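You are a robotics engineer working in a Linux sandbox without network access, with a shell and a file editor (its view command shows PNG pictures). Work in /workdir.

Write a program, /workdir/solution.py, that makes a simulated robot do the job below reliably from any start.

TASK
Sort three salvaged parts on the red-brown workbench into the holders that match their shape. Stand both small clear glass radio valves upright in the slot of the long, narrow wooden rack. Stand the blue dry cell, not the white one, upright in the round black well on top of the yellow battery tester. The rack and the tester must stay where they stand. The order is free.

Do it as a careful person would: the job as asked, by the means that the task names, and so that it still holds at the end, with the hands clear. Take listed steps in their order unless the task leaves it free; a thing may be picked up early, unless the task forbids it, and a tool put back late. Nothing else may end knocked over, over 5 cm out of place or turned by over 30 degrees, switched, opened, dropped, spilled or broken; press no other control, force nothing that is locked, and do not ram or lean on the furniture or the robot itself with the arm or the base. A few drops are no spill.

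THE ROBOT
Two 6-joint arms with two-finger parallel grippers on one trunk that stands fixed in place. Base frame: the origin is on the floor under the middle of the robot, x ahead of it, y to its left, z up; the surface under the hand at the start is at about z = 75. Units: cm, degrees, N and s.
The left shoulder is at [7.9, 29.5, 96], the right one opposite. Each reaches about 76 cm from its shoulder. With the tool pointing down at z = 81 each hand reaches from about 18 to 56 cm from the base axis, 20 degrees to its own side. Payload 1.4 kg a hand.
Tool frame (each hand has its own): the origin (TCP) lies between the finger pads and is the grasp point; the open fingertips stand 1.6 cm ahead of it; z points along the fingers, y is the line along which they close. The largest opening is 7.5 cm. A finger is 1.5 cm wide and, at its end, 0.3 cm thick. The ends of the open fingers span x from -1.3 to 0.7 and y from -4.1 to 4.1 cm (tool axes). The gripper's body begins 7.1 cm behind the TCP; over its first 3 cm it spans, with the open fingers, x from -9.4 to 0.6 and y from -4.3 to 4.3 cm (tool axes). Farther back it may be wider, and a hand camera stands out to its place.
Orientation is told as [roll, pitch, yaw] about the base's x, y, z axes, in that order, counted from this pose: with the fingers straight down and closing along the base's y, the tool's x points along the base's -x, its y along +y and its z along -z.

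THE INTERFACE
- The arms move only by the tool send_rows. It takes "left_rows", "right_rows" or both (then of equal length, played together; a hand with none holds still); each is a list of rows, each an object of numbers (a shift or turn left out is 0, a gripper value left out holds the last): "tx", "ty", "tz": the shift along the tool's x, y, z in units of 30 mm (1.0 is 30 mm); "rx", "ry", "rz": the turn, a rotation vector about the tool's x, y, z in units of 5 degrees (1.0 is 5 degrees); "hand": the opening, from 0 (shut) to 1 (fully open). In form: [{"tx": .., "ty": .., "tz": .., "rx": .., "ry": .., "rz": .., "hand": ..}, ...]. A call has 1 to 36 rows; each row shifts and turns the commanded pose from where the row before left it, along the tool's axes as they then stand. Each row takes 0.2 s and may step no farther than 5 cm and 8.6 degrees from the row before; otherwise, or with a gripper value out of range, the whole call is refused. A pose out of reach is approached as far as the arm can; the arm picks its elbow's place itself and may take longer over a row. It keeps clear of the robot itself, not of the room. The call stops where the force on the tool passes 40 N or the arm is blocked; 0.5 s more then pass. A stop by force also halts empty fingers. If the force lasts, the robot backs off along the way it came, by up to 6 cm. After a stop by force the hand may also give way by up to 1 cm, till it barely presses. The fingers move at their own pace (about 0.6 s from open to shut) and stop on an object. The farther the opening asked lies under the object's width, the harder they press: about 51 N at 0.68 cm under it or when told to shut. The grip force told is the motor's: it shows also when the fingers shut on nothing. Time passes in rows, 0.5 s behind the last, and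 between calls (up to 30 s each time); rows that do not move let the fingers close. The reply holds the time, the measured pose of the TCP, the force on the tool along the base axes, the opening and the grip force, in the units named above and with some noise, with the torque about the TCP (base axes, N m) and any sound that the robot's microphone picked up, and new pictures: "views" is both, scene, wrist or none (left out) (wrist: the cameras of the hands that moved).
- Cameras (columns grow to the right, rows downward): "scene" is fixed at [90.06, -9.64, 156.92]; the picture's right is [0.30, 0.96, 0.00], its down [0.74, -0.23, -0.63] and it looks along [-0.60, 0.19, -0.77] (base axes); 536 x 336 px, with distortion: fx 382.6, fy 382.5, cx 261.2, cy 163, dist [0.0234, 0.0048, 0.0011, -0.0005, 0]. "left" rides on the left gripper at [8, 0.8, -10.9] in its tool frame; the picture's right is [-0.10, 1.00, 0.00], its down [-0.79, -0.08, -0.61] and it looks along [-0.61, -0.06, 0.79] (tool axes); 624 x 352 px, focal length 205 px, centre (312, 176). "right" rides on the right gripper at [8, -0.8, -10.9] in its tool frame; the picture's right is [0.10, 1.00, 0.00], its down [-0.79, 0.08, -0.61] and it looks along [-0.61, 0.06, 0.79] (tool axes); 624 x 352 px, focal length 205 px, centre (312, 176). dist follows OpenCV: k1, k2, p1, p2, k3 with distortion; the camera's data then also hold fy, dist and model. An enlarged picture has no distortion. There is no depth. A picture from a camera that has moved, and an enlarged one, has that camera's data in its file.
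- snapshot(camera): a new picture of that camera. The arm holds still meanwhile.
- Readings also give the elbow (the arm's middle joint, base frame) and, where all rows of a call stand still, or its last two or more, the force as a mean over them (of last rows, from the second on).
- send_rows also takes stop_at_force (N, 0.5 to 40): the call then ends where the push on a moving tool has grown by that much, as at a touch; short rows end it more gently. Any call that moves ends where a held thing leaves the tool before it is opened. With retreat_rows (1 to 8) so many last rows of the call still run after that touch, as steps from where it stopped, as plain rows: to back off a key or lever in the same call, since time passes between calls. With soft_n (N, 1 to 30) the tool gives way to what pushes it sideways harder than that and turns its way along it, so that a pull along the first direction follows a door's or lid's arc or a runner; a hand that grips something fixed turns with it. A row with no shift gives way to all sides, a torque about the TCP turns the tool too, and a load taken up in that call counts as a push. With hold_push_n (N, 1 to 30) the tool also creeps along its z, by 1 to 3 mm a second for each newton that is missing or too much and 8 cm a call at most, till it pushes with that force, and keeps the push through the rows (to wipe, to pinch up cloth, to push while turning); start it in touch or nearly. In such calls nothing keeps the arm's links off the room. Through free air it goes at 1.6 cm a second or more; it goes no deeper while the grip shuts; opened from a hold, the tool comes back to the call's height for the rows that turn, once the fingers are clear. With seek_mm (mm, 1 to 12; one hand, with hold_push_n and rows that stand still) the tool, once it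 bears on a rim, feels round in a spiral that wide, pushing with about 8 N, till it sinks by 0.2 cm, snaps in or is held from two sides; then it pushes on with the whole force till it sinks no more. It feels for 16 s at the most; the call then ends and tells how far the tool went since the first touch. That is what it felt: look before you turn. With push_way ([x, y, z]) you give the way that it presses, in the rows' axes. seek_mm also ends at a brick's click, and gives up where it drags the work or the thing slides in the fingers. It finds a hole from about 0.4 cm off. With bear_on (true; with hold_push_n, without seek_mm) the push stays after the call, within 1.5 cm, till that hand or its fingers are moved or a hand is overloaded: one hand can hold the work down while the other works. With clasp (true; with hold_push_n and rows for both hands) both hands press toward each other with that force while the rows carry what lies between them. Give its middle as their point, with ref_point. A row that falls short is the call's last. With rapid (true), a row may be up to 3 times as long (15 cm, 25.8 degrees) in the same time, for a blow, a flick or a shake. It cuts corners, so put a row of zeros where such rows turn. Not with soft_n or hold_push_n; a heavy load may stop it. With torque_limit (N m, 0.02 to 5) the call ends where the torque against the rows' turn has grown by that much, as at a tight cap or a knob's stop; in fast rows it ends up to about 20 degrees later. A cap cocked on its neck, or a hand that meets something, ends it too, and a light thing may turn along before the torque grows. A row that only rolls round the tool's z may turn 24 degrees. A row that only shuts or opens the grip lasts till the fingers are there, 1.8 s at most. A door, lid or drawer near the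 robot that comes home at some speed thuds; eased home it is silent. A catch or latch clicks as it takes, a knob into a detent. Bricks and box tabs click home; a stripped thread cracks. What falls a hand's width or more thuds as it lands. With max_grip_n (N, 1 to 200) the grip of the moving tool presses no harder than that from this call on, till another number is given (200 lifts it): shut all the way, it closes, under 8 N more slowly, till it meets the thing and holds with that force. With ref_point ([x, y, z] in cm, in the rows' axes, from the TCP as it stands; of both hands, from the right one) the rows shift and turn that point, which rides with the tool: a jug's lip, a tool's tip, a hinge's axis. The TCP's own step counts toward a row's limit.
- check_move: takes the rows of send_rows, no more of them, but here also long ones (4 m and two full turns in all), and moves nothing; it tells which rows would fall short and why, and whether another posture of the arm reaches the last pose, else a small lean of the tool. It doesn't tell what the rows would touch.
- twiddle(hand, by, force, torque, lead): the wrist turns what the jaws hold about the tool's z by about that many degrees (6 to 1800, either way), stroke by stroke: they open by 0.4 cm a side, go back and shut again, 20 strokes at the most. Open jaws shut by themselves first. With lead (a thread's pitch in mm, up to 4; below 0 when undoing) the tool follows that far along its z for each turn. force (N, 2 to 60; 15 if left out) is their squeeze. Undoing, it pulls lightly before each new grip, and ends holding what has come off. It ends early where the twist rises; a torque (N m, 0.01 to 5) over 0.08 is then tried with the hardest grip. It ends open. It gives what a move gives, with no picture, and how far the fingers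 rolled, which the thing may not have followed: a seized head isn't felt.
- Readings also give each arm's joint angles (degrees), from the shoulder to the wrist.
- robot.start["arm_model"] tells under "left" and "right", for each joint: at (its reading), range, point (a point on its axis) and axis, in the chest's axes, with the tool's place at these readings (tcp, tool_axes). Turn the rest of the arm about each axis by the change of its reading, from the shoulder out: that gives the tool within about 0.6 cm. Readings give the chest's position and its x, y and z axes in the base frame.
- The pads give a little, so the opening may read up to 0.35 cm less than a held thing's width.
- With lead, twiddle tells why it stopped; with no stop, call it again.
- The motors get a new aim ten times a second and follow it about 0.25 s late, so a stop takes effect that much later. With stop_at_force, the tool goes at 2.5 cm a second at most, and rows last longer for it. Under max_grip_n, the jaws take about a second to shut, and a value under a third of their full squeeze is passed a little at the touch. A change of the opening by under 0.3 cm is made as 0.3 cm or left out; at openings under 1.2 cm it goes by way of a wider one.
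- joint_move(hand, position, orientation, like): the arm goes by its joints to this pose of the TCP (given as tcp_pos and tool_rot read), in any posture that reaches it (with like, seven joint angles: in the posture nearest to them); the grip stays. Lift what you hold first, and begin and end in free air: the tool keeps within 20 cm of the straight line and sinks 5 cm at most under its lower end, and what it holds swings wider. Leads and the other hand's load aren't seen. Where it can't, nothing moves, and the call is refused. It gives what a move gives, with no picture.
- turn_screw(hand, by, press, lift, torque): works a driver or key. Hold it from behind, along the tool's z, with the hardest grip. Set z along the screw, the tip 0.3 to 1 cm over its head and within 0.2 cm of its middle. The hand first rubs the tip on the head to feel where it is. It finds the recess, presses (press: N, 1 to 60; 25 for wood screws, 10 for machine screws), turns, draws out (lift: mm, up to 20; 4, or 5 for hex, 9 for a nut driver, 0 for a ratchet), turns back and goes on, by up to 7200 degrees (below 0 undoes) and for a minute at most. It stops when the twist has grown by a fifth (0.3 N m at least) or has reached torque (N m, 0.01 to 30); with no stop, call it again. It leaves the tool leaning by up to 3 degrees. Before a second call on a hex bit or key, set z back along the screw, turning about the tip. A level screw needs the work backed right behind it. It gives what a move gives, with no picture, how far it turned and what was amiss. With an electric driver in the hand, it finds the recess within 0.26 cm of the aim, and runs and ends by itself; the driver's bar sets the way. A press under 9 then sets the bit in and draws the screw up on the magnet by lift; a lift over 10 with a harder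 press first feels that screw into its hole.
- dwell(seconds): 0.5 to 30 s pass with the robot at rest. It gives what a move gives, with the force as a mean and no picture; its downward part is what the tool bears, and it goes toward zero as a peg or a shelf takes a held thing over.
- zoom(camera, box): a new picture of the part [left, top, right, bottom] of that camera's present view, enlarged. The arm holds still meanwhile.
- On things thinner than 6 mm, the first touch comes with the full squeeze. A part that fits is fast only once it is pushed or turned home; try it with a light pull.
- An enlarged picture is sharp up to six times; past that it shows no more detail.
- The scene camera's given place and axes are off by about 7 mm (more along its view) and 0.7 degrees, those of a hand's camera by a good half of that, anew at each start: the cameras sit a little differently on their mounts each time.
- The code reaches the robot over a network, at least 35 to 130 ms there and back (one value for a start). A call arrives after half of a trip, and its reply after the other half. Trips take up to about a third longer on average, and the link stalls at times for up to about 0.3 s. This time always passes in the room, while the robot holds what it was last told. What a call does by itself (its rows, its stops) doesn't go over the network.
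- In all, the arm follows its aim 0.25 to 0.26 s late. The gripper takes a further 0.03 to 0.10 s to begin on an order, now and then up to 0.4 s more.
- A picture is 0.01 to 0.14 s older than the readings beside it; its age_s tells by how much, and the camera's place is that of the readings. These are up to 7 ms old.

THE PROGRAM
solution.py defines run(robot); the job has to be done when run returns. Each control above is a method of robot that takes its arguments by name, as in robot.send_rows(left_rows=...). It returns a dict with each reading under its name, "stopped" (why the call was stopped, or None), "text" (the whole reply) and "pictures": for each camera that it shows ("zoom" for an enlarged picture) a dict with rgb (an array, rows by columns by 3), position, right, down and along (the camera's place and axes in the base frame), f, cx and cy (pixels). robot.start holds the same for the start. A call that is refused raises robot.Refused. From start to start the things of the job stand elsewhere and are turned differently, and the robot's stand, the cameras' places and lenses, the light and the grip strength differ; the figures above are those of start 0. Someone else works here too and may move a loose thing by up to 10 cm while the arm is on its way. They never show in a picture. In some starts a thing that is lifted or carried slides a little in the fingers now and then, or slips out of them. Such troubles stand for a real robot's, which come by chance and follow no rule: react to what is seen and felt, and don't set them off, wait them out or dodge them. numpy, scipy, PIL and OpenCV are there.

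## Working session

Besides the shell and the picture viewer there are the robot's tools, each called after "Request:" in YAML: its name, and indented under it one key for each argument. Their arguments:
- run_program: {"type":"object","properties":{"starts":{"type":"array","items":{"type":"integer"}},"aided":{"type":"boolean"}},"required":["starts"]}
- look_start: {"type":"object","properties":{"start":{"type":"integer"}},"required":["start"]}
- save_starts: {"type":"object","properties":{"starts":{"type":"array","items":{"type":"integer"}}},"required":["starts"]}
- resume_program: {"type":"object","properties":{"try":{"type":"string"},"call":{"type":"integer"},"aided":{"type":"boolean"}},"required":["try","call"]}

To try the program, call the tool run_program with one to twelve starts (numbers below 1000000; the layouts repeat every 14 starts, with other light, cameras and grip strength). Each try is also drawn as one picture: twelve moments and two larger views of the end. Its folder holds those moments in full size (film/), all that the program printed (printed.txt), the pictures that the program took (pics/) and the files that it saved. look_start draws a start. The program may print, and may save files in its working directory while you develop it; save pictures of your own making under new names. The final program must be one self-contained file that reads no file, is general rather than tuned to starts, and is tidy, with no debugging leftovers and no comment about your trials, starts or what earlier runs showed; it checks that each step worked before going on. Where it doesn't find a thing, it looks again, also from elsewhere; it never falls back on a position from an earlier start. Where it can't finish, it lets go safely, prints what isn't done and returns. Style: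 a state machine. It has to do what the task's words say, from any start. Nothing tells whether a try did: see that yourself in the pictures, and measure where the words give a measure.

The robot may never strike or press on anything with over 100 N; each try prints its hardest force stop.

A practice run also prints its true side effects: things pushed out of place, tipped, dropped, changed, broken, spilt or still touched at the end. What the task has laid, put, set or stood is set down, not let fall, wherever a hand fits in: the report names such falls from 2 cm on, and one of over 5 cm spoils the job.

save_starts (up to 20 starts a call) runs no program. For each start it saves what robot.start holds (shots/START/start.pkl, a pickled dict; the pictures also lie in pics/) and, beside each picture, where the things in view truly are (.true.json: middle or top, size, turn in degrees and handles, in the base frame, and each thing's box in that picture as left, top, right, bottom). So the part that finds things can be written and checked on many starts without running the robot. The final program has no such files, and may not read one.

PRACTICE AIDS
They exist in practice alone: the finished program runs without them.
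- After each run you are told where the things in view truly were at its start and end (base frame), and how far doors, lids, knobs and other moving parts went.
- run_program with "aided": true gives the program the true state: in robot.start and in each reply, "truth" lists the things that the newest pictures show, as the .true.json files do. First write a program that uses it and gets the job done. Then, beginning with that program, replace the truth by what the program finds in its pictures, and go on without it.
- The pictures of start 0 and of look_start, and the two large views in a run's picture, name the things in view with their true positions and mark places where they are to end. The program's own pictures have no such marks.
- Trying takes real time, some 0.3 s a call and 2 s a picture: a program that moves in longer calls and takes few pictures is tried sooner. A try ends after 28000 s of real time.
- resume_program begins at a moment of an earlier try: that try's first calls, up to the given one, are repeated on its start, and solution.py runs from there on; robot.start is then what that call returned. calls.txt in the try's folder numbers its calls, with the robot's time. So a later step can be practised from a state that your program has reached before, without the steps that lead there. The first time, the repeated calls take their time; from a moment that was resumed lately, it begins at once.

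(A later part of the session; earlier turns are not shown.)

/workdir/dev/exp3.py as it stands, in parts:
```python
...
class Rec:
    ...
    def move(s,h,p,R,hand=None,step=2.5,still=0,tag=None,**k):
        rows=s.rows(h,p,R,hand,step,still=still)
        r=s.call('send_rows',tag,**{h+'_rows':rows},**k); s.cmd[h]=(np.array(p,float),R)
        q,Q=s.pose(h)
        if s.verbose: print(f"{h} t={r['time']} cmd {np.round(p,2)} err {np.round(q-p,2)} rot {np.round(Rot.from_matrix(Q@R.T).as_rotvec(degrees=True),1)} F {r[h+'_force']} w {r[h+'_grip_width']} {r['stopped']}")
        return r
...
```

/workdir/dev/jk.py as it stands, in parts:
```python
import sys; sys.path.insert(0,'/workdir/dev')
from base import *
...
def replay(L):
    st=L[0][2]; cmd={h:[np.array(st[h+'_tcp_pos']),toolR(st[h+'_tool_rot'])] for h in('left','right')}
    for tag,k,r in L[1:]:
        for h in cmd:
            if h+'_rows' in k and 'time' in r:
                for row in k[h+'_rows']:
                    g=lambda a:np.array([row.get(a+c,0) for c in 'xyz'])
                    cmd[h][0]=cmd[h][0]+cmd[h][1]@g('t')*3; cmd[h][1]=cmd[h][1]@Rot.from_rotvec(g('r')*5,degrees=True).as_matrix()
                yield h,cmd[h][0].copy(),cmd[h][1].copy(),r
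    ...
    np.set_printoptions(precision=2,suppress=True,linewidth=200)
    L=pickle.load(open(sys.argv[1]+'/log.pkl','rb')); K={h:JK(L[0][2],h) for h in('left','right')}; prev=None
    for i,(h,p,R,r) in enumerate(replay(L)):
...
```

Request:
run_program:
  starts: [15,16,17,19,20,21,22,23,24,25,26,27]
  aided: true

```text
start 15: the program ran to its end; ended at 111 s after 131 calls; force stops 0; side effects: none; picture: runs/006_start15/film.png
truly, at the start (base frame, cm): preamp valve middle [47.1, 19.5, 77.7], turned 53.0 degrees; valve rack top [60.8, 5.7, 75.5], turned 45.0 degrees; output valve middle [44.8, 1.1, 77.7], turned -174.0 degrees; dry cell middle [39.5, -9.6, 77.4], turned 6.0 degrees; battery tester well top [53.5, -13.2, 78.0], turned -135.0 degrees; watch head middle [36.8, -28.4, 75.9], turned -124.0 degrees; battery tester test button middle [51.1, -15.7, 78.3], slid to -0.0 (shut 0.0, open 0.2); dry cell middle [47.4, -26.2, 77.4], turned -15.0 degrees; watch head middle [31.1, -34.1, 75.9], turned -135.0 degrees; battery tester middle [54.4, -16.3, 77.3], turned -135.0 degrees; watch bracelet middle [39.5, -37.2, 75.8], turned -47.0 degrees; watch head middle [25.5, -39.7, 75.9], turned -124.0 degrees; watch tray middle [30.8, -40.7, 75.6], turned -135.0 degrees; cherry bench middle drawer middle [43.6, -4.7, 64.2], slid to 0.0 (shut 0.0, open 32.0); valve rack middle [60.8, 5.7, 75.9], turned 45.0 degrees; watch bracelet middle [30.3, -46.4, 75.8], turned -47.0 degrees
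truly, at the end (base frame, cm): preamp valve middle [62.7, 1.6, 77.4], turned 62.0 degrees; valve rack top [61.8, 5.7, 75.5], turned 57.0 degrees; output valve middle [64.0, 8.9, 78.2], turned -128.0 degrees; dry cell middle [53.6, -13.2, 80.4], turned -9.0 degrees; battery tester well top [53.5, -13.2, 78.0], turned -135.0 degrees; watch head middle [36.8, -28.4, 75.9], turned -124.0 degrees; battery tester test button middle [51.1, -15.7, 78.3], slid to -0.0 (shut 0.0, open 0.2); dry cell middle [47.4, -26.2, 77.4], turned -15.0 degrees; watch head middle [31.1, -34.1, 75.9], turned -135.0 degrees; battery tester middle [54.4, -16.3, 77.3], turned -135.0 degrees; watch bracelet middle [39.5, -37.2, 75.8], turned -47.0 degrees; watch head middle [25.5, -39.7, 75.9], turned -124.0 degrees; watch tray middle [30.8, -40.7, 75.6], turned -135.0 degrees; valve rack middle [61.8, 5.7, 75.9], turned 57.0 degrees; watch bracelet middle [30.3, -46.4, 75.8], turned -47.0 degrees; cross screwdriver middle [48.1, -45.3, 76.5], turned 50.0 degrees
truly, parts that move: battery tester test button slides from 0 (shut) to 2 (open) mm: -0 at the start, -0 to -0 on the way, -0 at the end; cherry bench middle drawer slides from 0 (shut) to 320 (open) mm: 0 at the start, 0 to 0 on the way, 0 at the end; record cleaner fluid pump slides from 0 (shut) to 8 (open) mm: -0 at the start, -0 to -0 on the way, -0 at the end; valve tester type knob turns from 0 (shut) to 180 (open) degrees: 0 at the start, 0 to 0 on the way, 0 at the end; cherry bench left drawer slides from 0 (shut) to 320 (open) mm: 0 at the start, 0 to 0 on the way, 0 at the end
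rim [58.1, 2.8, 79.5] [57.97157288  2.87157288 75.5       ]
None  axes: [[1.0, 0.0, 0.0001], [0.0, 1.0, 0.0], [-0.0001, 0.0, 1.0]]
[58.1, 2.8, 79.6]

start 16: the program ran to its end; ended at 106 s after 132 calls; force stops 0; side effects: none; picture: runs/006_start16/film.png
truly, at the start (base frame, cm): preamp valve middle [49.5, 2.0, 77.7], turned -95.0 degrees; valve rack top [53.7, -1.4, 75.5], turned 45.0 degrees; output valve middle [38.7, -2.2, 77.7], turned -111.0 degrees; dry cell middle [32.1, -5.4, 77.4], turned 150.0 degrees; battery tester well top [46.5, -20.3, 78.0], turned -135.0 degrees; battery tester test button middle [44.0, -22.8, 78.3], slid to -0.0 (shut 0.0, open 0.2); battery tester middle [47.4, -23.3, 77.3], turned -135.0 degrees; dry cell middle [40.3, -33.2, 77.4], turned -15.0 degrees; watch head middle [29.7, -35.5, 75.9], turned -124.0 degrees; watch head middle [24.0, -41.2, 75.9], turned -135.0 degrees; watch bracelet middle [32.5, -44.2, 75.8], turned -47.0 degrees; cherry bench middle drawer middle [36.6, -11.8, 64.2], slid to 0.0 (shut 0.0, open 32.0); valve rack middle [53.7, -1.4, 75.9], turned 45.0 degrees; fuzz circuit board clamped in its holder middle [61.5, -9.2, 76.6], turned -135.0 degrees; watch tray middle [23.7, -47.7, 75.6], turned -135.0 degrees; watch head middle [18.4, -46.8, 75.9], turned -124.0 degrees
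truly, at the end (base frame, cm): preamp valve middle [51.1, -4.3, 78.2], turned -101.0 degrees; valve rack top [53.7, -1.4, 75.5], turned 45.0 degrees; output valve middle [56.8, 1.4, 78.2], turned -94.0 degrees; dry cell middle [46.6, -20.2, 80.4], turned 119.0 degrees; battery tester well top [46.5, -20.3, 78.0], turned -135.0 degrees; battery tester test button middle [44.0, -22.8, 78.3], slid to -0.0 (shut 0.0, open 0.2); battery tester middle [47.4, -23.3, 77.3], turned -135.0 degrees; dry cell middle [40.3, -33.2, 77.4], turned -15.0 degrees; watch head middle [29.7, -35.5, 75.9], turned -124.0 degrees; watch head middle [24.0, -41.2, 75.9], turned -135.0 degrees; watch bracelet middle [32.5, -44.2, 75.8], turned -47.0 degrees; valve rack middle [53.7, -1.4, 75.9], turned 45.0 degrees; fuzz circuit board clamped in its holder middle [61.5, -9.2, 76.6], turned -135.0 degrees; watch tray middle [23.7, -47.7, 75.6], turned -135.0 degrees; watch head middle [18.4, -46.8, 75.9], turned -124.0 degrees; soldering iron rest middle [65.8, -29.0, 77.6], turned -135.0 degrees
truly, parts that move: battery tester test button slides from 0 (shut) to 2 (open) mm: -0 at the start, -0 to -0 on the way, -0 at the end; cherry bench middle drawer slides from 0 (shut) to 320 (open) mm: 0 at the start, 0 to 0 on the way, 0 at the end; valve tester test button slides from 0 (shut) to 2 (open) mm: -0 at the start, -0 to -0 on the way, -0 at the end; record cleaner fluid pump slides from 0 (shut) to 8 (open) mm: -0 at the start, -0 to -0 on the way, -0 at the end

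start 17: the program ran to its end; ended at 121 s after 136 calls; force stops 0; side effects: none; picture: runs/006_start17/film.png
truly, at the start (base frame, cm): preamp valve middle [52.5, 13.8, 77.7], turned 145.0 degrees; valve rack top [60.8, 5.7, 75.5], turned 45.0 degrees; output valve middle [48.1, 5.4, 77.7], turned 52.0 degrees; dry cell middle [42.4, -9.9, 77.4], turned -45.0 degrees; battery tester well top [53.5, -13.2, 78.0], turned -135.0 degrees; battery tester test button middle [51.1, -15.7, 78.3], slid to -0.0 (shut 0.0, open 0.2); watch head middle [36.8, -28.4, 75.9], turned -124.0 degrees; dry cell middle [47.4, -26.2, 77.4], turned -15.0 degrees; battery tester middle [54.4, -16.3, 77.3], turned -135.0 degrees; watch head middle [31.1, -34.1, 75.9], turned -135.0 degrees; watch bracelet middle [39.5, -37.2, 75.8], turned -47.0 degrees; cherry bench middle drawer middle [43.6, -4.7, 64.2], slid to 0.0 (shut 0.0, open 32.0); watch head middle [25.5, -39.7, 75.9], turned -124.0 degrees; watch tray middle [30.8, -40.7, 75.6], turned -135.0 degrees; valve rack middle [60.8, 5.7, 75.9], turned 45.0 degrees; watch bracelet middle [30.3, -46.4, 75.8], turned -47.0 degrees
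truly, at the end (base frame, cm): preamp valve middle [58.2, 2.9, 78.2], turned 140.0 degrees; valve rack top [60.7, 5.7, 75.5], turned 45.0 degrees; output valve middle [63.8, 8.6, 78.2], turned 59.0 degrees; dry cell middle [54.2, -13.1, 82.0], turned -56.0 degrees; battery tester well top [53.5, -13.2, 78.0], turned -135.0 degrees; watch head middle [36.8, -28.4, 75.9], turned -124.0 degrees; battery tester test button middle [51.1, -15.7, 78.3], slid to -0.0 (shut 0.0, open 0.2); dry cell middle [47.4, -26.2, 77.4], turned -15.0 degrees; watch head middle [31.1, -34.1, 75.9], turned -135.0 degrees; battery tester middle [54.4, -16.3, 77.3], turned -135.0 degrees; watch bracelet middle [39.5, -37.2, 75.8], turned -47.0 degrees; watch head middle [25.5, -39.7, 75.9], turned -124.0 degrees; watch tray middle [30.8, -40.7, 75.6], turned -135.0 degrees; valve rack middle [60.7, 5.7, 75.9], turned 45.0 degrees; watch bracelet middle [30.3, -46.4, 75.8], turned -47.0 degrees; watch head middle [19.8, -45.4, 75.9], turned -145.0 degrees
truly, parts that move: battery tester test button slides from 0 (shut) to 2 (open) mm: -0 at the start, -0 to -0 on the way, -0 at the end; cherry bench middle drawer slides from 0 (shut) to 320 (open) mm: 0 at the start, 0 to 0 on the way, 0 at the end
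rim [54.1, -13.1, 82.1] [ 53.5 -13.2  78. ]
None  axes: [[1.0, 0.0, 0.0002], [0.0, 1.0, 0.0], [-0.0002, 0.0, 1.0]]
[54.1, -13.1, 82.1]

start 19: the program ran to its end; ended at 108 s after 135 calls; force stops 0; side effects: none; picture: runs/006_start19/film.png
truly, at the start (base frame, cm): preamp valve middle [55.5, 24.1, 77.7], turned 40.0 degrees; valve rack top [64.3, 9.2, 75.5], turned 45.0 degrees; output valve middle [55.4, 16.0, 77.7], turned 161.0 degrees; dry cell middle [39.9, -10.5, 77.4], turned 134.0 degrees; battery tester well top [57.1, -9.7, 78.0], turned -135.0 degrees; watch head middle [40.3, -24.9, 75.9], turned -124.0 degrees; watch head middle [34.6, -30.5, 75.9], turned -135.0 degrees; battery tester test button middle [54.6, -12.2, 78.3], slid to -0.0 (shut 0.0, open 0.2); dry cell middle [50.9, -22.6, 77.4], turned -15.0 degrees; watch head middle [29.0, -36.2, 75.9], turned -124.0 degrees; watch bracelet middle [43.1, -33.6, 75.8], turned -47.0 degrees; battery tester middle [58.0, -12.7, 77.3], turned -135.0 degrees; watch tray middle [34.3, -37.1, 75.6], turned -135.0 degrees; cherry bench middle drawer middle [47.2, -1.2, 64.2], slid to 0.0 (shut 0.0, open 32.0); watch head middle [23.3, -41.9, 75.9], turned -145.0 degrees; watch bracelet middle [33.9, -42.8, 75.8], turned -47.0 degrees
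truly, at the end (base frame, cm): preamp valve middle [61.7, 6.1, 78.2], turned 24.0 degrees; valve rack top [64.4, 9.2, 75.5], turned 45.0 degrees; output valve middle [67.3, 11.9, 78.2], turned 158.0 degrees; dry cell middle [57.2, -9.5, 80.4], turned 124.0 degrees; battery tester well top [57.1, -9.7, 78.0], turned -135.0 degrees; watch head middle [40.3, -24.9, 75.9], turned -124.0 degrees; watch head middle [34.6, -30.5, 75.9], turned -135.0 degrees; battery tester test button middle [54.6, -12.2, 78.3], slid to -0.0 (shut 0.0, open 0.2); dry cell middle [50.9, -22.6, 77.4], turned -15.0 degrees; watch head middle [29.0, -36.2, 75.9], turned -124.0 degrees; watch bracelet middle [43.1, -33.6, 75.8], turned -47.0 degrees; watch tray middle [34.3, -37.1, 75.6], turned -135.0 degrees; battery tester middle [58.0, -12.7, 77.3], turned -135.0 degrees; watch head middle [23.3, -41.9, 75.9], turned -145.0 degrees; watch bracelet middle [33.9, -42.8, 75.8], turned -47.0 degrees
truly, parts that move: battery tester test button slides from 0 (shut) to 2 (open) mm: -0 at the start, -0 to -0 on the way, -0 at the end; cherry bench middle drawer slides from 0 (shut) to 320 (open) mm: 0 at the start, 0 to 0 on the way, 0 at the end

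start 20: the program ran to its end; ended at 118 s after 135 calls; force stops 0; side effects: none; picture: runs/006_start20/film.png
truly, at the start (base frame, cm): preamp valve middle [49.4, 9.4, 77.7], turned -169.0 degrees; valve rack top [57.3, -4.9, 75.5], turned 45.0 degrees; output valve middle [46.1, 5.2, 77.7], turned 105.0 degrees; dry cell middle [48.2, -15.0, 77.4], turned -40.0 degrees; battery tester well top [50.0, -23.8, 78.0], turned -135.0 degrees; battery tester test button middle [47.5, -26.3, 78.3], slid to -0.0 (shut 0.0, open 0.2); battery tester middle [50.9, -26.9, 77.3], turned -135.0 degrees; watch head middle [33.2, -39.0, 75.9], turned -124.0 degrees; dry cell middle [43.8, -36.8, 77.4], turned -15.0 degrees; cherry bench middle drawer middle [40.1, -15.3, 64.2], slid to 0.0 (shut 0.0, open 32.0); valve rack middle [57.3, -4.9, 75.9], turned 45.0 degrees; watch head middle [27.6, -44.7, 75.9], turned -135.0 degrees; watch bracelet middle [36.0, -47.8, 75.8], turned -47.0 degrees; fuzz circuit board clamped in its holder middle [65.1, -12.7, 76.6], turned -135.0 degrees; watch tray middle [27.2, -51.3, 75.6], turned -135.0 degrees
truly, at the end (base frame, cm): preamp valve middle [52.5, -10.3, 77.3], turned 103.0 degrees; valve rack top [57.2, -4.7, 75.5], turned 46.0 degrees; output valve middle [60.4, -1.9, 78.2], turned 92.0 degrees; dry cell middle [50.2, -23.8, 80.4], turned -51.0 degrees; battery tester well top [50.0, -23.8, 78.0], turned -135.0 degrees; battery tester test button middle [47.5, -26.3, 78.3], slid to -0.0 (shut 0.0, open 0.2); battery tester middle [50.9, -26.9, 77.3], turned -135.0 degrees; watch head middle [33.2, -39.0, 75.9], turned -124.0 degrees; dry cell middle [43.8, -36.8, 77.4], turned -15.0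 degrees; cherry bench middle drawer middle [40.1, -15.3, 64.2], slid to 0.0 (shut 0.0, open 32.0); valve rack middle [57.2, -4.7, 75.9], turned 46.0 degrees; watch head middle [27.6, -44.7, 75.9], turned -135.0 degrees; watch bracelet middle [36.0, -47.8, 75.8], turned -47.0 degrees; fuzz circuit board clamped in its holder middle [65.1, -12.7, 76.6], turned -135.0 degrees; watch tray middle [27.2, -51.3, 75.6], turned -135.0 degrees
truly, parts that move: battery tester test button slides from 0 (shut) to 2 (open) mm: -0 at the start, -0 to -0 on the way, -0 at the end; cherry bench middle drawer slides from 0 (shut) to 320 (open) mm: 0 at the start, 0 to 0 on the way, 0 at the end; cherry bench left drawer slides from 0 (shut) to 320 (open) mm: 0 at the start, 0 to 0 on the way, 0 at the end; valve tester test button slides from 0 (shut) to 2 (open) mm: -0 at the start, -0 to -0 on the way, -0 at the end; record cleaner fluid pump slides from 0 (shut) to 8 (open) mm: -0 at the start, -0 to -0 on the way, -0 at the end; valve tester type knob turns from 0 (shut) to 180 (open) degrees: 0 at the start, 0 to 0 on the way, 0 at the end
rim [54.7, -7.8, 79.5] [54.47157288 -7.72842712 75.5       ]
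None  axes: [[1.0, 0.0, 0.0003], [0.0, 1.0, 0.0], [-0.0003, 0.0, 1.0]]
[54.9, -7.7, 79.5]

start 21: the program ran to its end; ended at 134 s after 136 calls; force stops 0; side effects: cell tipped; picture: runs/006_start21/film.png
truly, at the start (base frame, cm): preamp valve middle [54.2, 19.7, 77.7], turned -76.0 degrees; valve rack top [53.7, -1.4, 75.5], turned 45.0 degrees; output valve middle [47.1, 10.5, 77.7], turned 91.0 degrees; dry cell middle [33.2, -2.7, 77.4], turned 91.0 degrees; battery tester well top [46.5, -20.3, 78.0], turned -135.0 degrees; battery tester test button middle [44.0, -22.8, 78.3], slid to -0.0 (shut 0.0, open 0.2); battery tester middle [47.4, -23.3, 77.3], turned -135.0 degrees; dry cell middle [40.3, -33.2, 77.4], turned -15.0 degrees; watch head middle [29.7, -35.5, 75.9], turned -124.0 degrees; valve rack middle [53.7, -1.4, 75.9], turned 45.0 degrees; cherry bench middle drawer middle [36.6, -11.8, 64.2], slid to 0.0 (shut 0.0, open 32.0); watch head middle [24.1, -41.1, 75.9], turned -135.0 degrees; watch bracelet middle [32.5, -44.2, 75.8], turned -47.0 degrees; fuzz circuit board clamped in its holder middle [61.5, -9.2, 76.6], turned -135.0 degrees; watch tray middle [23.7, -47.7, 75.6], turned -135.0 degrees
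truly, at the end (base frame, cm): preamp valve middle [50.9, -4.4, 78.2], turned -102.0 degrees; valve rack top [53.7, -1.3, 75.5], turned 45.0 degrees; output valve middle [56.3, 1.4, 78.2], turned 86.0 degrees; dry cell middle [34.9, -18.1, 75.7], turned -5.0 degrees; battery tester well top [46.5, -20.3, 78.0], turned -135.0 degrees; battery tester test button middle [44.0, -22.7, 78.3], slid to -0.0 (shut 0.0, open 0.2); battery tester middle [47.4, -23.3, 77.3], turned -135.0 degrees; dry cell middle [40.3, -33.2, 77.4], turned -15.0 degrees; watch head middle [29.7, -35.5, 75.9], turned -124.0 degrees; valve rack middle [53.7, -1.3, 75.9], turned 45.0 degrees; watch head middle [24.1, -41.1, 75.9], turned -135.0 degrees; watch bracelet middle [32.5, -44.2, 75.8], turned -47.0 degrees; fuzz circuit board clamped in its holder middle [61.5, -9.2, 76.6], turned -135.0 degrees; watch tray middle [23.7, -47.7, 75.6], turned -135.0 degrees
truly, parts that move: battery tester test button slides from 0 (shut) to 2 (open) mm: -0 at the start, -0 to -0 on the way, -0 at the end; cherry bench middle drawer slides from 0 (shut) to 320 (open) mm: 0 at the start, 0 to 0 on the way, 0 at the end; soldering station heat knob turns from 0 (shut) to 270 (open) degrees: 0 at the start, 0 to 0 on the way, 0 at the end; soldering station power switch turns from -9 (shut) to 9 (open) degrees: -9 at the start, -9 to -9 on the way, -9 at the end; cherry bench left drawer slides from 0 (shut) to 320 (open) mm: 0 at the start, 0 to 0 on the way, 0 at the end; valve tester type knob turns from 0 (shut) to 180 (open) degrees: 0 at the start, 0 to 0 on the way, 0 at the end; record cleaner fluid pump slides from 0 (shut) to 8 (open) mm: -0 at the start, -0 to -0 on the way, -0 at the end
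rim [47.3, -20.1, 82.1] [ 46.5 -20.3  78. ]
None  axes: [[1.0, 0.0, 0.0002], [0.0, 1.0, 0.0], [-0.0002, 0.0, 1.0]]
[47.4, -20.1, 82.1]

start 22: the program ran to its end; ended at 119 s after 133 calls; force stops 0; side effects: cell tipped; picture: runs/006_start22/film.png
truly, at the start (base frame, cm): preamp valve middle [53.2, 7.1, 77.7], turned 116.0 degrees; valve rack top [60.8, -1.4, 75.5], turned 45.0 degrees; output valve middle [52.8, 16.0, 77.7], turned -179.0 degrees; dry cell middle [51.1, -3.8, 77.4], turned 50.0 degrees; battery tester well top [53.5, -20.3, 78.0], turned -135.0 degrees; battery tester test button middle [51.1, -22.8, 78.3], slid to -0.0 (shut 0.0, open 0.2); watch head middle [36.8, -35.5, 75.9], turned -124.0 degrees; dry cell middle [47.4, -33.2, 77.4], turned -15.0 degrees; battery tester middle [54.4, -23.3, 77.3], turned -135.0 degrees; watch head middle [31.1, -41.2, 75.9], turned -135.0 degrees; cherry bench middle drawer middle [43.6, -11.8, 64.2], slid to 0.0 (shut 0.0, open 32.0); watch bracelet middle [39.5, -44.2, 75.8], turned -47.0 degrees; watch head middle [25.5, -46.8, 75.9], turned -124.0 degrees; valve rack middle [60.8, -1.4, 75.9], turned 45.0 degrees; watch tray middle [30.8, -47.7, 75.6], turned -135.0 degrees; fuzz circuit board clamped in its holder middle [68.6, -9.2, 76.6], turned -135.0 degrees
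truly, at the end (base frame, cm): preamp valve middle [56.0, -3.3, 78.2], turned 103.0 degrees; valve rack top [59.4, -0.8, 75.5], turned 36.0 degrees; output valve middle [62.8, 1.8, 78.2], turned 153.0 degrees; dry cell middle [50.7, -22.8, 79.2], turned -97.0 degrees; battery tester well top [53.5, -20.3, 78.0], turned -135.0 degrees; watch head middle [36.8, -35.5, 75.9], turned -124.0 degrees; dry cell middle [47.4, -33.2, 77.4], turned -15.0 degrees; battery tester middle [54.5, -23.3, 77.3], turned -135.0 degrees; watch head middle [31.1, -41.2, 75.9], turned -135.0 degrees; watch bracelet middle [39.5, -44.2, 75.8], turned -47.0 degrees; valve rack middle [59.4, -0.8, 75.9], turned 36.0 degrees; watch head middle [25.5, -46.8, 75.9], turned -124.0 degrees; watch tray middle [30.8, -47.7, 75.6], turned -135.0 degrees; fuzz circuit board clamped in its holder middle [68.6, -9.2, 76.6], turned -135.0 degrees; watch bracelet middle [30.3, -53.4, 75.8], turned -47.0 degrees; watch head middle [19.8, -52.5, 75.9], turned -145.0 degrees
truly, parts that move: battery tester test button slides from 0 (shut) to 2 (open) mm: -0 at the start, -0 to -0 on the way, -0 at the end; cherry bench middle drawer slides from 0 (shut) to 320 (open) mm: 0 at the start, 0 to 0 on the way, 0 at the end; valve tester type knob turns from 0 (shut) to 180 (open) degrees: 0 at the start, 0 to 0 on the way, 0 at the end; valve tester test button slides from 0 (shut) to 2 (open) mm: -0 at the start, -0 to -0 on the way, -0 at the end
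rim [53.7, -20.3, 82.1] [ 53.5 -20.3  78. ]
None  axes: [[1.0, 0.0, 0.0001], [0.0, 1.0, 0.0], [-0.0001, 0.0, 1.0]]
[53.9, -20.1, 82.1]

start 23: the program ran to its end; ended at 86 s after 106 calls; force stops 0; side effects: none; picture: runs/006_start23/film.png
truly, at the start (base frame, cm): preamp valve middle [32.5, 7.1, 77.7], turned 131.0 degrees; valve rack top [47.4, 14.8, 75.5], turned 135.0 degrees; output valve middle [35.9, -5.4, 77.7], turned -8.0 degrees; dry cell middle [64.3, -13.4, 77.4], turned 94.0 degrees; battery tester well top [66.3, 7.6, 78.0], turned -45.0 degrees; valve rack middle [47.4, 14.8, 75.9], turned 135.0 degrees; single record middle [40.0, 38.5, 75.1], turned 45.0 degrees; fuzz circuit board clamped in its holder middle [55.2, 22.6, 76.6], turned -45.0 degrees; felt polishing pad middle [21.2, 52.3, 77.3], turned 45.0 degrees; battery tester test button middle [68.7, 5.1, 78.3], slid to -0.0 (shut 0.0, open 0.2); battery tester middle [69.3, 8.5, 77.3], turned -45.0 degrees; cherry bench middle drawer middle [57.8, -2.3, 64.2], slid to 0.0 (shut 0.0, open 32.0); cherry bench left drawer middle [15.6, 39.9, 64.2], slid to 0.0 (shut 0.0, open 32.0); valve tester test button middle [67.9, 46.0, 82.3], slid to -0.0 (shut 0.0, open 0.2)
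truly, at the end (base frame, cm): preamp valve middle [32.5, 7.1, 77.7], turned 131.0 degrees; valve rack top [47.4, 14.8, 75.5], turned 135.0 degrees; output valve middle [35.9, -5.4, 77.7], turned -8.0 degrees; dry cell middle [64.1, -13.2, 77.4], turned 94.0 degrees; battery tester well top [66.3, 7.6, 78.0], turned -45.0 degrees; single record middle [40.0, 38.5, 75.1], turned 45.0 degrees; felt polishing pad middle [21.2, 52.3, 77.3], turned 45.0 degrees; valve rack middle [47.4, 14.8, 75.9], turned 135.0 degrees; fuzz circuit board clamped in its holder middle [55.2, 22.6, 76.6], turned -45.0 degrees; cherry bench left drawer middle [15.6, 39.9, 64.2], slid to 0.0 (shut 0.0, open 32.0); cherry bench middle drawer middle [57.8, -2.3, 64.2], slid to 0.0 (shut 0.0, open 32.0); battery tester test button middle [68.7, 5.1, 78.3], slid to -0.0 (shut 0.0, open 0.2)
truly, parts that move: battery tester test button slides from 0 (shut) to 2 (open) mm: -0 at the start, -0 to -0 on the way, -0 at the end; cherry bench middle drawer slides from 0 (shut) to 320 (open) mm: 0 at the start, 0 to 0 on the way, 0 at the end; cherry bench left drawer slides from 0 (shut) to 320 (open) mm: 0 at the start, 0 to 0 on the way, 0 at the end; valve tester test button slides from 0 (shut) to 2 (open) mm: -0 at the start, -0 to -0 on the way, -0 at the end; valve tester type knob turns from 0 (shut) to 180 (open) degrees: 0 at the start, 0 to 0 on the way, 0 at the end; record cleaner fluid pump slides from 0 (shut) to 8 (open) mm: -0 at the start, -0 to -0 on the way, -0 at the end; record cleaner suction arm turns from 0 (shut) to 55 (open) degrees: 0 at the start, 0 to 0 on the way, 0 at the end
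LOST {'name': 'output valve', 'centre': [35.9, -5.4, 77.7], 'size': [2.1, 2.1, 5.5], 'yaw': -8.0, 'tilt': 0, 'foot_top_z': [75.0, 80.5]}
LOST {'name': 'preamp valve', 'centre': [32.5, 7.1, 77.7], 'size': [2.1, 2.1, 5.5], 'yaw': 131.0, 'tilt': 0, 'foot_top_z': [75.0, 80.5]}

start 24: the program ran to its end; ended at 118 s after 133 calls; force stops 0; side effects: none; picture: runs/006_start24/film.png
truly, at the start (base frame, cm): preamp valve middle [57.9, 19.6, 77.7], turned -162.0 degrees; valve rack top [60.8, -1.4, 75.5], turned 45.0 degrees; output valve middle [50.1, 7.2, 77.7], turned -27.0 degrees; dry cell middle [37.1, -5.7, 77.4], turned 12.0 degrees; battery tester well top [53.5, -20.3, 78.0], turned -135.0 degrees; battery tester test button middle [51.1, -22.8, 78.3], slid to -0.0 (shut 0.0, open 0.2); watch head middle [36.8, -35.5, 75.9], turned -124.0 degrees; battery tester middle [54.4, -23.3, 77.3], turned -135.0 degrees; dry cell middle [47.4, -33.2, 77.4], turned -15.0 degrees; cherry bench middle drawer middle [43.6, -11.8, 64.2], slid to 0.0 (shut 0.0, open 32.0); watch head middle [31.1, -41.2, 75.9], turned -135.0 degrees; valve rack middle [60.8, -1.4, 75.9], turned 45.0 degrees; watch bracelet middle [39.5, -44.2, 75.8], turned -47.0 degrees; watch head middle [25.5, -46.8, 75.9], turned -124.0 degrees; watch tray middle [30.8, -47.7, 75.6], turned -135.0 degrees; fuzz circuit board clamped in its holder middle [68.6, -9.2, 76.6], turned -135.0 degrees
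truly, at the end (base frame, cm): preamp valve middle [58.2, -4.3, 78.2], turned 176.0 degrees; valve rack top [60.8, -1.4, 75.5], turned 45.0 degrees; output valve middle [64.0, 1.5, 78.2], turned -21.0 degrees; dry cell middle [53.6, -20.4, 80.4], turned -14.0 degrees; battery tester well top [53.5, -20.3, 78.0], turned -135.0 degrees; battery tester test button middle [51.1, -22.8, 78.3], slid to -0.0 (shut 0.0, open 0.2); watch head middle [36.8, -35.5, 75.9], turned -124.0 degrees; battery tester middle [54.4, -23.3, 77.3], turned -135.0 degrees; dry cell middle [47.4, -33.2, 77.4], turned -15.0 degrees; watch head middle [31.1, -41.2, 75.9], turned -135.0 degrees; valve rack middle [60.8, -1.4, 75.9], turned 45.0 degrees; watch bracelet middle [39.5, -44.2, 75.8], turned -47.0 degrees; watch head middle [25.5, -46.8, 75.9], turned -124.0 degrees; watch tray middle [30.8, -47.7, 75.6], turned -135.0 degrees; fuzz circuit board clamped in its holder middle [68.6, -9.2, 76.6], turned -135.0 degrees
truly, parts that move: battery tester test button slides from 0 (shut) to 2 (open) mm: -0 at the start, -0 to -0 on the way, -0 at the end; cherry bench middle drawer slides from 0 (shut) to 320 (open) mm: 0 at the start, 0 to 0 on the way, 0 at the end; soldering station heat knob turns from 0 (shut) to 270 (open) degrees: 0 at the start, 0 to 0 on the way, 0 at the end; valve tester test button slides from 0 (shut) to 2 (open) mm: -0 at the start, -0 to -0 on the way, -0 at the end; record cleaner fluid pump slides from 0 (shut) to 8 (open) mm: -0 at the start, -0 to -0 on the way, -0 at the end; valve tester type knob turns from 0 (shut) to 180 (open) degrees: 0 at the start, 0 to 0 on the way, 0 at the end; cherry bench left drawer slides from 0 (shut) to 320 (open)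 mm: 0 at the start, 0 to 0 on the way, 0 at the end

start 25: the program ran to its end; ended at 102 s after 136 calls; force stops 0; side effects: none; picture: runs/006_start25/film.png
truly, at the start (base frame, cm): preamp valve middle [68.8, 16.6, 77.7], turned -16.0 degrees; valve rack top [60.8, 5.7, 75.5], turned 45.0 degrees; output valve middle [54.7, 11.6, 77.7], turned 82.0 degrees; dry cell middle [52.3, 5.7, 77.4], turned 71.0 degrees; battery tester well top [53.5, -13.2, 78.0], turned -135.0 degrees; battery tester test button middle [51.1, -15.7, 78.3], slid to -0.0 (shut 0.0, open 0.2); watch head middle [36.8, -28.4, 75.9], turned -124.0 degrees; dry cell middle [47.4, -26.1, 77.4], turned -15.0 degrees; battery tester middle [54.5, -16.2, 77.3], turned -135.0 degrees; watch head middle [31.1, -34.1, 75.9], turned -135.0 degrees; cherry bench middle drawer middle [43.6, -4.7, 64.2], slid to 0.0 (shut 0.0, open 32.0); watch bracelet middle [39.6, -37.1, 75.8], turned -47.0 degrees; watch head middle [25.5, -39.7, 75.9], turned -124.0 degrees; watch tray middle [30.8, -40.6, 75.6], turned -135.0 degrees; valve rack middle [60.8, 5.7, 75.9], turned 45.0 degrees; watch bracelet middle [30.4, -46.3, 75.8], turned -47.0 degrees
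truly, at the end (base frame, cm): preamp valve middle [58.2, 2.4, 78.2], turned -32.0 degrees; valve rack top [60.7, 5.3, 75.5], turned 45.0 degrees; output valve middle [63.6, 8.1, 78.2], turned 83.0 degrees; dry cell middle [53.7, -13.3, 80.4], turned 49.0 degrees; battery tester well top [53.5, -13.2, 78.0], turned -135.0 degrees; battery tester test button middle [51.1, -15.7, 78.3], slid to -0.0 (shut 0.0, open 0.2); watch head middle [36.8, -28.4, 75.9], turned -124.0 degrees; dry cell middle [47.4, -26.1, 77.4], turned -15.0 degrees; battery tester middle [54.5, -16.2, 77.3], turned -135.0 degrees; watch head middle [31.1, -34.1, 75.9], turned -135.0 degrees; watch bracelet middle [39.6, -37.1, 75.8], turned -47.0 degrees; watch head middle [25.5, -39.7, 75.9], turned -124.0 degrees; watch tray middle [30.8, -40.6, 75.6], turned -135.0 degrees; valve rack middle [60.7, 5.3, 75.9], turned 45.0 degrees; watch bracelet middle [30.4, -46.3, 75.8], turned -47.0 degrees; fuzz circuit board clamped in its holder middle [68.6, -2.1, 76.6], turned -135.0 degrees
truly, parts that move: battery tester test button slides from 0 (shut) to 2 (open) mm: -0 at the start, -0 to -0 on the way, -0 at the end; cherry bench middle drawer slides from 0 (shut) to 320 (open) mm: 0 at the start, 0 to 0 on the way, 0 at the end; record cleaner fluid pump slides from 0 (shut) to 8 (open) mm: -0 at the start, -0 to -0 on the way, -0 at the end

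start 26: the program ran to its end; ended at 115 s after 133 calls; force stops 0; side effects: none; picture: runs/006_start26/film.png
truly, at the start (base frame, cm): preamp valve middle [71.6, 13.8, 77.7], turned -67.0 degrees; valve rack top [64.3, 2.1, 75.5], turned 45.0 degrees; output valve middle [48.6, 6.9, 77.7], turned 96.0 degrees; dry cell middle [33.3, -7.1, 77.4], turned -135.0 degrees; battery tester well top [57.1, -16.8, 78.0], turned -135.0 degrees; watch head middle [40.3, -32.0, 75.9], turned -124.0 degrees; battery tester test button middle [54.6, -19.2, 78.3], slid to -0.0 (shut 0.0, open 0.2); watch head middle [34.6, -37.6, 75.9], turned -135.0 degrees; dry cell middle [50.9, -29.7, 77.4], turned -15.0 degrees; battery tester middle [58.0, -19.8, 77.3], turned -135.0 degrees; watch head middle [29.0, -43.3, 75.9], turned -124.0 degrees; watch bracelet middle [43.1, -40.7, 75.8], turned -47.0 degrees; watch tray middle [34.3, -44.2, 75.6], turned -135.0 degrees; cherry bench middle drawer middle [47.2, -8.3, 64.2], slid to 0.0 (shut 0.0, open 32.0); watch head middle [23.3, -48.9, 75.9], turned -145.0 degrees; watch bracelet middle [33.9, -49.9, 75.8], turned -47.0 degrees
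truly, at the end (base frame, cm): preamp valve middle [61.7, -1.0, 78.2], turned -83.0 degrees; valve rack top [64.3, 2.1, 75.5], turned 45.0 degrees; output valve middle [67.5, 4.7, 78.2], turned 100.0 degrees; dry cell middle [56.7, -16.7, 80.4], turned -158.0 degrees; battery tester well top [56.7, -16.7, 78.0], turned -132.0 degrees; watch head middle [40.3, -32.0, 75.9], turned -124.0 degrees; battery tester test button middle [54.3, -19.3, 78.3], slid to -0.0 (shut 0.0, open 0.2); dry cell middle [50.9, -29.7, 77.4], turned -15.0 degrees; watch head middle [34.6, -37.6, 75.9], turned -135.0 degrees; battery tester middle [57.8, -19.7, 77.3], turned -132.0 degrees; watch bracelet middle [43.1, -40.7, 75.8], turned -47.0 degrees; watch head middle [29.0, -43.3, 75.9], turned -124.0 degrees; watch tray middle [34.3, -44.2, 75.6], turned -135.0 degrees; watch bracelet middle [33.9, -49.9, 75.8], turned -47.0 degrees; watch head middle [23.3, -48.9, 75.9], turned -145.0 degrees; valve rack middle [64.3, 2.1, 75.9], turned 45.0 degrees
truly, parts that move: battery tester test button slides from 0 (shut) to 2 (open) mm: -0 at the start, -0 to 0.9 on the way, -0 at the end; cherry bench middle drawer slides from 0 (shut) to 320 (open) mm: 0 at the start, 0 to 0 on the way, 0 at the end; valve tester test button slides from 0 (shut) to 2 (open) mm: -0 at the start, -0 to -0 on the way, -0 at the end; record cleaner fluid pump slides from 0 (shut) to 8 (open) mm: -0 at the start, -0 to -0 on the way, -0 at the end; valve tester type knob turns from 0 (shut) to 180 (open) degrees: 0 at the start, 0 to 0 on the way, 0 at the end
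rim [57.3, -16.8, 82.0] [ 57.1 -16.8  78. ]
None  axes: [[1.0, 0.0, 0.0001], [0.0, 1.0, 0.0], [-0.0001, 0.0, 1.0]]
[56.3, -16.8, 80.8]

start 27: the program ran to its end; ended at 118 s after 139 calls; force stops 0; side effects: cell tipped; cell was dropped, not set down; picture: runs/006_start27/film.png
truly, at the start (base frame, cm): preamp valve middle [67.8, 11.0, 77.7], turned 37.0 degrees; valve rack top [57.3, -4.9, 75.5], turned 45.0 degrees; output valve middle [43.2, -11.0, 77.7], turned -93.0 degrees; dry cell middle [46.8, -8.5, 77.4], turned 41.0 degrees; battery tester well top [50.0, -23.8, 78.0], turned -135.0 degrees; battery tester test button middle [47.5, -26.3, 78.3], slid to -0.0 (shut 0.0, open 0.2); battery tester middle [50.9, -26.9, 77.3], turned -135.0 degrees; watch head middle [33.2, -39.0, 75.9], turned -124.0 degrees; dry cell middle [43.8, -36.8, 77.4], turned -15.0 degrees; cherry bench middle drawer middle [40.1, -15.3, 64.2], slid to 0.0 (shut 0.0, open 32.0); valve rack middle [57.3, -4.9, 75.9], turned 45.0 degrees; watch head middle [27.6, -44.7, 75.9], turned -135.0 degrees; watch bracelet middle [36.0, -47.8, 75.8], turned -47.0 degrees; fuzz circuit board clamped in its holder middle [65.1, -12.7, 76.6], turned -135.0 degrees; watch head middle [21.9, -50.3, 75.9], turned -124.0 degrees; watch tray middle [27.2, -51.3, 75.6], turned -135.0 degrees
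truly, at the end (base frame, cm): preamp valve middle [54.8, -7.9, 78.2], turned 13.0 degrees; valve rack top [57.6, -4.2, 75.5], turned 48.0 degrees; output valve middle [61.5, -0.4, 76.6], turned -42.0 degrees; dry cell middle [39.6, -14.4, 75.7], turned -124.0 degrees; battery tester well top [50.1, -23.9, 78.0], turned -134.0 degrees; battery tester test button middle [47.7, -26.4, 78.3], slid to -0.0 (shut 0.0, open 0.2); battery tester middle [51.1, -26.9, 77.3], turned -134.0 degrees; watch head middle [33.2, -39.0, 75.9], turned -124.0 degrees; dry cell middle [43.8, -36.8, 77.4], turned -15.0 degrees; watch head middle [27.6, -44.7, 75.9], turned -135.0 degrees; valve rack middle [57.6, -4.2, 75.9], turned 48.0 degrees; watch bracelet middle [36.0, -47.8, 75.8], turned -47.0 degrees; fuzz circuit board clamped in its holder middle [65.1, -12.7, 76.6], turned -135.0 degrees; watch head middle [21.9, -50.3, 75.9], turned -124.0 degrees; watch tray middle [27.2, -51.3, 75.6], turned -135.0 degrees
truly, parts that move: battery tester test button slides from 0 (shut) to 2 (open) mm: -0 at the start, -0 to -0 on the way, -0 at the end; cherry bench middle drawer slides from 0 (shut) to 320 (open) mm: 0 at the start, 0 to 0 on the way, 0 at the end; valve tester test button slides from 0 (shut) to 2 (open) mm: -0 at the start, -0 to -0 on the way, -0 at the end; soldering station power switch turns from -9 (shut) to 9 (open) degrees: -9 at the start, -9 to -9 on the way, -9 at the end; soldering station heat knob turns from 0 (shut) to 270 (open) degrees: 0 at the start, 0 to 0 on the way, 0 at the end; valve tester type knob turns from 0 (shut) to 180 (open) degrees: 0 at the start, 0 to 0 on the way, 0 at the end; record cleaner fluid pump slides from 0 (shut) to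 8 (open) mm: -0 at the start, -0 to -0 on the way, -0 at the end; cherry bench left drawer slides from 0 (shut) to 320 (open) mm: 0 at the start, 0 to 0 on the way, 0 at the end
rim [50.2, -23.7, 82.1] [ 50.  -23.8  78. ]
None  axes: [[1.0, 0.0, 0.0001], [0.0, 1.0, -0.0001], [-0.0001, 0.0001, 1.0]]
[51.4, -22.6, 82.0]
```

```bash
cd /workdir; cat > dev/tr.py <<'E'
import sys; sys.path.insert(0,'/workdir/dev')
from jk import *
np.set_printoptions(precision=2,suppress=True,linewidth=200)
L=pickle.load(open(sys.argv[1]+'/log.pkl','rb')); a,b=int(sys.argv[2]),int(sys.argv[3]); nm=sys.argv[4]
C={id(r):(h,p,R) for h,p,R,r in replay(L)}
for i,(tag,k,r) in enumerate(L):
    if a<=i<b and id(r) in C:
        h,p,R=C[id(r)]; q=np.array(r[h+'_tcp_pos']); T=[t for t in r['truth'] if t['name']==nm]; t=min(T,key=lambda t:np.linalg.norm(t['centre']-q)) if T else None
        print(i,h[0],'tcp',q,'err',q-p,'lean',-r[h+'_tool_rot'][1],'w',r[h+'_grip_width'],'Fz',r[h+'_force'][2],t and (t['centre'],t['tilt']),r['stopped'] or '')
E
python3 dev/tr.py runs/006_start17 22 46 'dry cell'; echo;  python3 dev/tr.py runs/006_start21 24 46 'dry cell'; echo; python3 dev/tr.py runs/006_start23 48 66 'output valve'
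```

```text
22 r tcp [42.45 -9.94 79.09] err [ 0.33 -0.21  0.48] lean 20.6 w 5.59 Fz 1.8 ([42.4, -9.9, 77.4], 0) 
25 r tcp [42.41 -9.87 78.85] err [ 0.29 -0.14  0.24] lean 20.5 w 1.33 Fz 0.3 ([42.5, -9.8, 77.5], 0) 
26 r tcp [41.85 -9.94 85.67] err [-0.27 -0.21 -0.84] lean 19.1 w 1.33 Fz -2.9 ([41.9, -9.8, 84.2], 1) 
29 r tcp [ 53.18 -12.82  86.87] err [-0.04  0.21  0.36] lean 20.5 w 1.33 Fz -1.6 ([53.2, -12.7, 85.5], 0) 
30 r tcp [ 53.14 -12.83  86.6 ] err [-0.08  0.2   0.39] lean 20.3 w 1.33 Fz -0.7 ([53.2, -12.7, 85.2], 0) 
33 r tcp [ 53.33 -12.9   85.19] err [0.17 0.26 0.73] lean 20.7 w 1.33 Fz 2.0 ([53.4, -12.7, 83.8], 0) 
34 r tcp [ 53.42 -13.33  84.85] err [0.16 0.22 0.6 ] lean 20.6 w 1.33 Fz 1.1 ([53.5, -13.2, 83.4], 0) 
35 r tcp [ 53.36 -13.34  84.8 ] err [0.08 0.21 0.46] lean 20.5 w 1.33 Fz 0.5 ([53.4, -13.2, 83.4], 0) 
36 r tcp [ 53.36 -13.35  84.8 ] err [0.01 0.19 0.33] lean 20.5 w 1.33 Fz 0.1 ([53.4, -13.2, 83.4], 0) 
39 r tcp [ 53.52 -13.29  84.36] err [0.15 0.27 0.79] lean 20.9 w 1.33 Fz 3.3 ([53.6, -13.2, 83.0], 1) 
40 r tcp [ 53.26 -13.38  83.86] err [-0.06  0.23  0.57] lean 20.5 w 1.33 Fz 1.9 ([53.3, -13.3, 82.4], 0) 
41 r tcp [ 53.29 -13.42  83.8 ] err [-0.21  0.16  0.34] lean 20.4 w 1.33 Fz -1.0 ([53.3, -13.3, 82.4], 0) 
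42 r tcp [ 53.52 -13.4   83.97] err [-0.13  0.12  0.28] lean 20.6 w 1.33 Fz -0.5 ([53.6, -13.3, 82.6], 0) 
43 r tcp [ 53.7  -13.37  83.52] err [0.05 0.15 0.83] lean 20.8 w 1.33 Fz 1.4 ([53.8, -13.3, 82.1], 1) 
44 r tcp [ 53.73 -13.35  83.39] err [0.08 0.17 1.7 ] lean 20.9 w 1.33 Fz 4.9 ([53.8, -13.2, 82.0], 1) 
45 r tcp [ 54.04 -13.28  83.38] err [0.39 0.24 2.19] lean 21.7 w 1.33 Fz 7.2 ([54.1, -13.1, 82.0], 0) 

26 r tcp [33.12 -2.7  78.75] err [0.17 0.01 0.27] lean 20.4 w 1.34 Fz 1.6 ([33.5, -3.0, 77.5], 1) 
27 r tcp [32.84 -3.02 85.7 ] err [-0.11 -0.31 -0.68] lean 19.2 w 1.34 Fz -3.0 ([33.1, -3.3, 84.3], 1) 
30 r tcp [ 46.31 -20.44  86.62] err [ 0.06 -0.13  0.24] lean 20.2 w 1.34 Fz -0.6 ([46.6, -20.4, 85.4], 1) 
31 r tcp [ 46.52 -20.37  86.65] err [ 0.27 -0.06  0.57] lean 20.7 w 1.34 Fz 1.3 ([46.8, -20.4, 85.4], 1) 
34 r tcp [ 46.14 -20.34  84.76] err [ 0.17 -0.06  0.58] lean 20.6 w 1.34 Fz 1.3 ([46.5, -20.4, 83.6], 1) 
35 r tcp [ 46.1  -20.37  84.6 ] err [ 0.06 -0.15  0.39] lean 20.4 w 1.34 Fz 0.3 ([46.4, -20.4, 83.4], 1) 
36 r tcp [ 46.06 -20.29  84.62] err [-0.09 -0.16  0.23] lean 20.4 w 1.34 Fz -1.0 ([46.4, -20.4, 83.4], 1) 
37 r tcp [ 46.2  -20.28  84.77] err [-0.09 -0.17  0.21] lean 20.5 w 1.34 Fz -1.0 ([46.5, -20.4, 83.6], 1) 
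40 r tcp [ 46.51 -20.14  84.12] err [ 0.24 -0.12  0.54] lean 20.8 w 1.34 Fz 2.1 ([46.9, -20.2, 82.9], 1) 
41 r tcp [ 46.11 -20.19  83.6 ] err [ 0.12 -0.14  0.29] lean 20.4 w 1.34 Fz 1.0 ([46.5, -20.3, 82.4], 1) 
42 r tcp [ 46.1  -20.19  83.6 ] err [ 0.03 -0.15  0.1 ] lean 20.4 w 1.34 Fz 1.3 ([46.5, -20.3, 82.4], 1) 
43 r tcp [ 46.04 -20.21  83.64] err [-0.12 -0.17 -0.06] lean 20.3 w 1.34 Fz -0.1 ([46.4, -20.3, 82.4], 1) 
44 r tcp [ 46.39 -20.14  83.23] err [ 0.23 -0.1   0.53] lean 20.9 w 1.34 Fz 3.4 ([46.7, -20.3, 82.1], 1) 
45 r tcp [ 46.5  -20.1   83.14] err [ 0.34 -0.06  1.44] lean 21.3 w 1.34 Fz 7.8 ([46.8, -20.2, 82.1], 1) 

48 r tcp [ 63.84 -13.35  79.6 ] err [-1.49  0.06  0.73] lean 33.2 w 1.33 Fz 1.9 ([35.9, -5.4, 77.7], 0) 
51 r tcp [ 64.   -13.3   79.64] err [-1.33  0.11  0.77] lean 33.6 w 4.14 Fz 1.5 ([35.9, -5.4, 77.7], 0) 
52 r tcp [ 63.57 -13.51  83.84] err [-1.76 -0.1  -1.03] lean 31.8 w 4.14 Fz -2.9 ([35.9, -5.4, 77.7], 0) 
55 r tcp [ 64.21 -13.26  91.58] err [-1.12  0.15  0.71] lean 34.9 w 4.14 Fz 1.2 ([35.9, -5.4, 77.7], 0) 
56 r tcp [31.02 -9.28 95.76] err [-0.86  0.21 -0.39] lean -1.2 w 4.14 Fz 1.5 ([35.9, -5.4, 77.7], 0) 
57 l tcp [34.96  6.16 94.06] err [-0.94 11.56  2.06] lean 10.6 w 5.59 Fz -1.5 ([35.9, -5.4, 77.7], 0) 
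58 l tcp [34.11  6.2  86.51] err [-1.79 11.6   2.51] lean 11.4 w 5.59 Fz 1.9 ([35.9, -5.4, 77.7], 0) 
59 l tcp [34.84  5.96 84.68] err [-2.26 12.56  1.88] lean 10.3 w 5.59 Fz 0.7 ([35.9, -5.4, 77.7], 0) 
62 l tcp [34.74  5.75 80.07] err [-2.36 12.35  2.47] lean 11.3 w 5.59 Fz 1.5 ([35.9, -5.4, 77.7], 0) 
63 l tcp [34.74  5.75 80.07] err [-2.36 12.35  2.47] lean 11.3 w 5.59 Fz 1.0 ([35.9, -5.4, 77.7], 0) 
64 l tcp [34.73  5.76 80.07] err [-2.37 12.36  2.47] lean 11.3 w 5.59 Fz 1.8 ([35.9, -5.4, 77.7], 0) 
65 l tcp [34.73  5.76 80.06] err [-2.37 12.36  2.46] lean 11.3 w 5.59 Fz 1.4 ([35.9, -5.4, 77.7], 0) 
```

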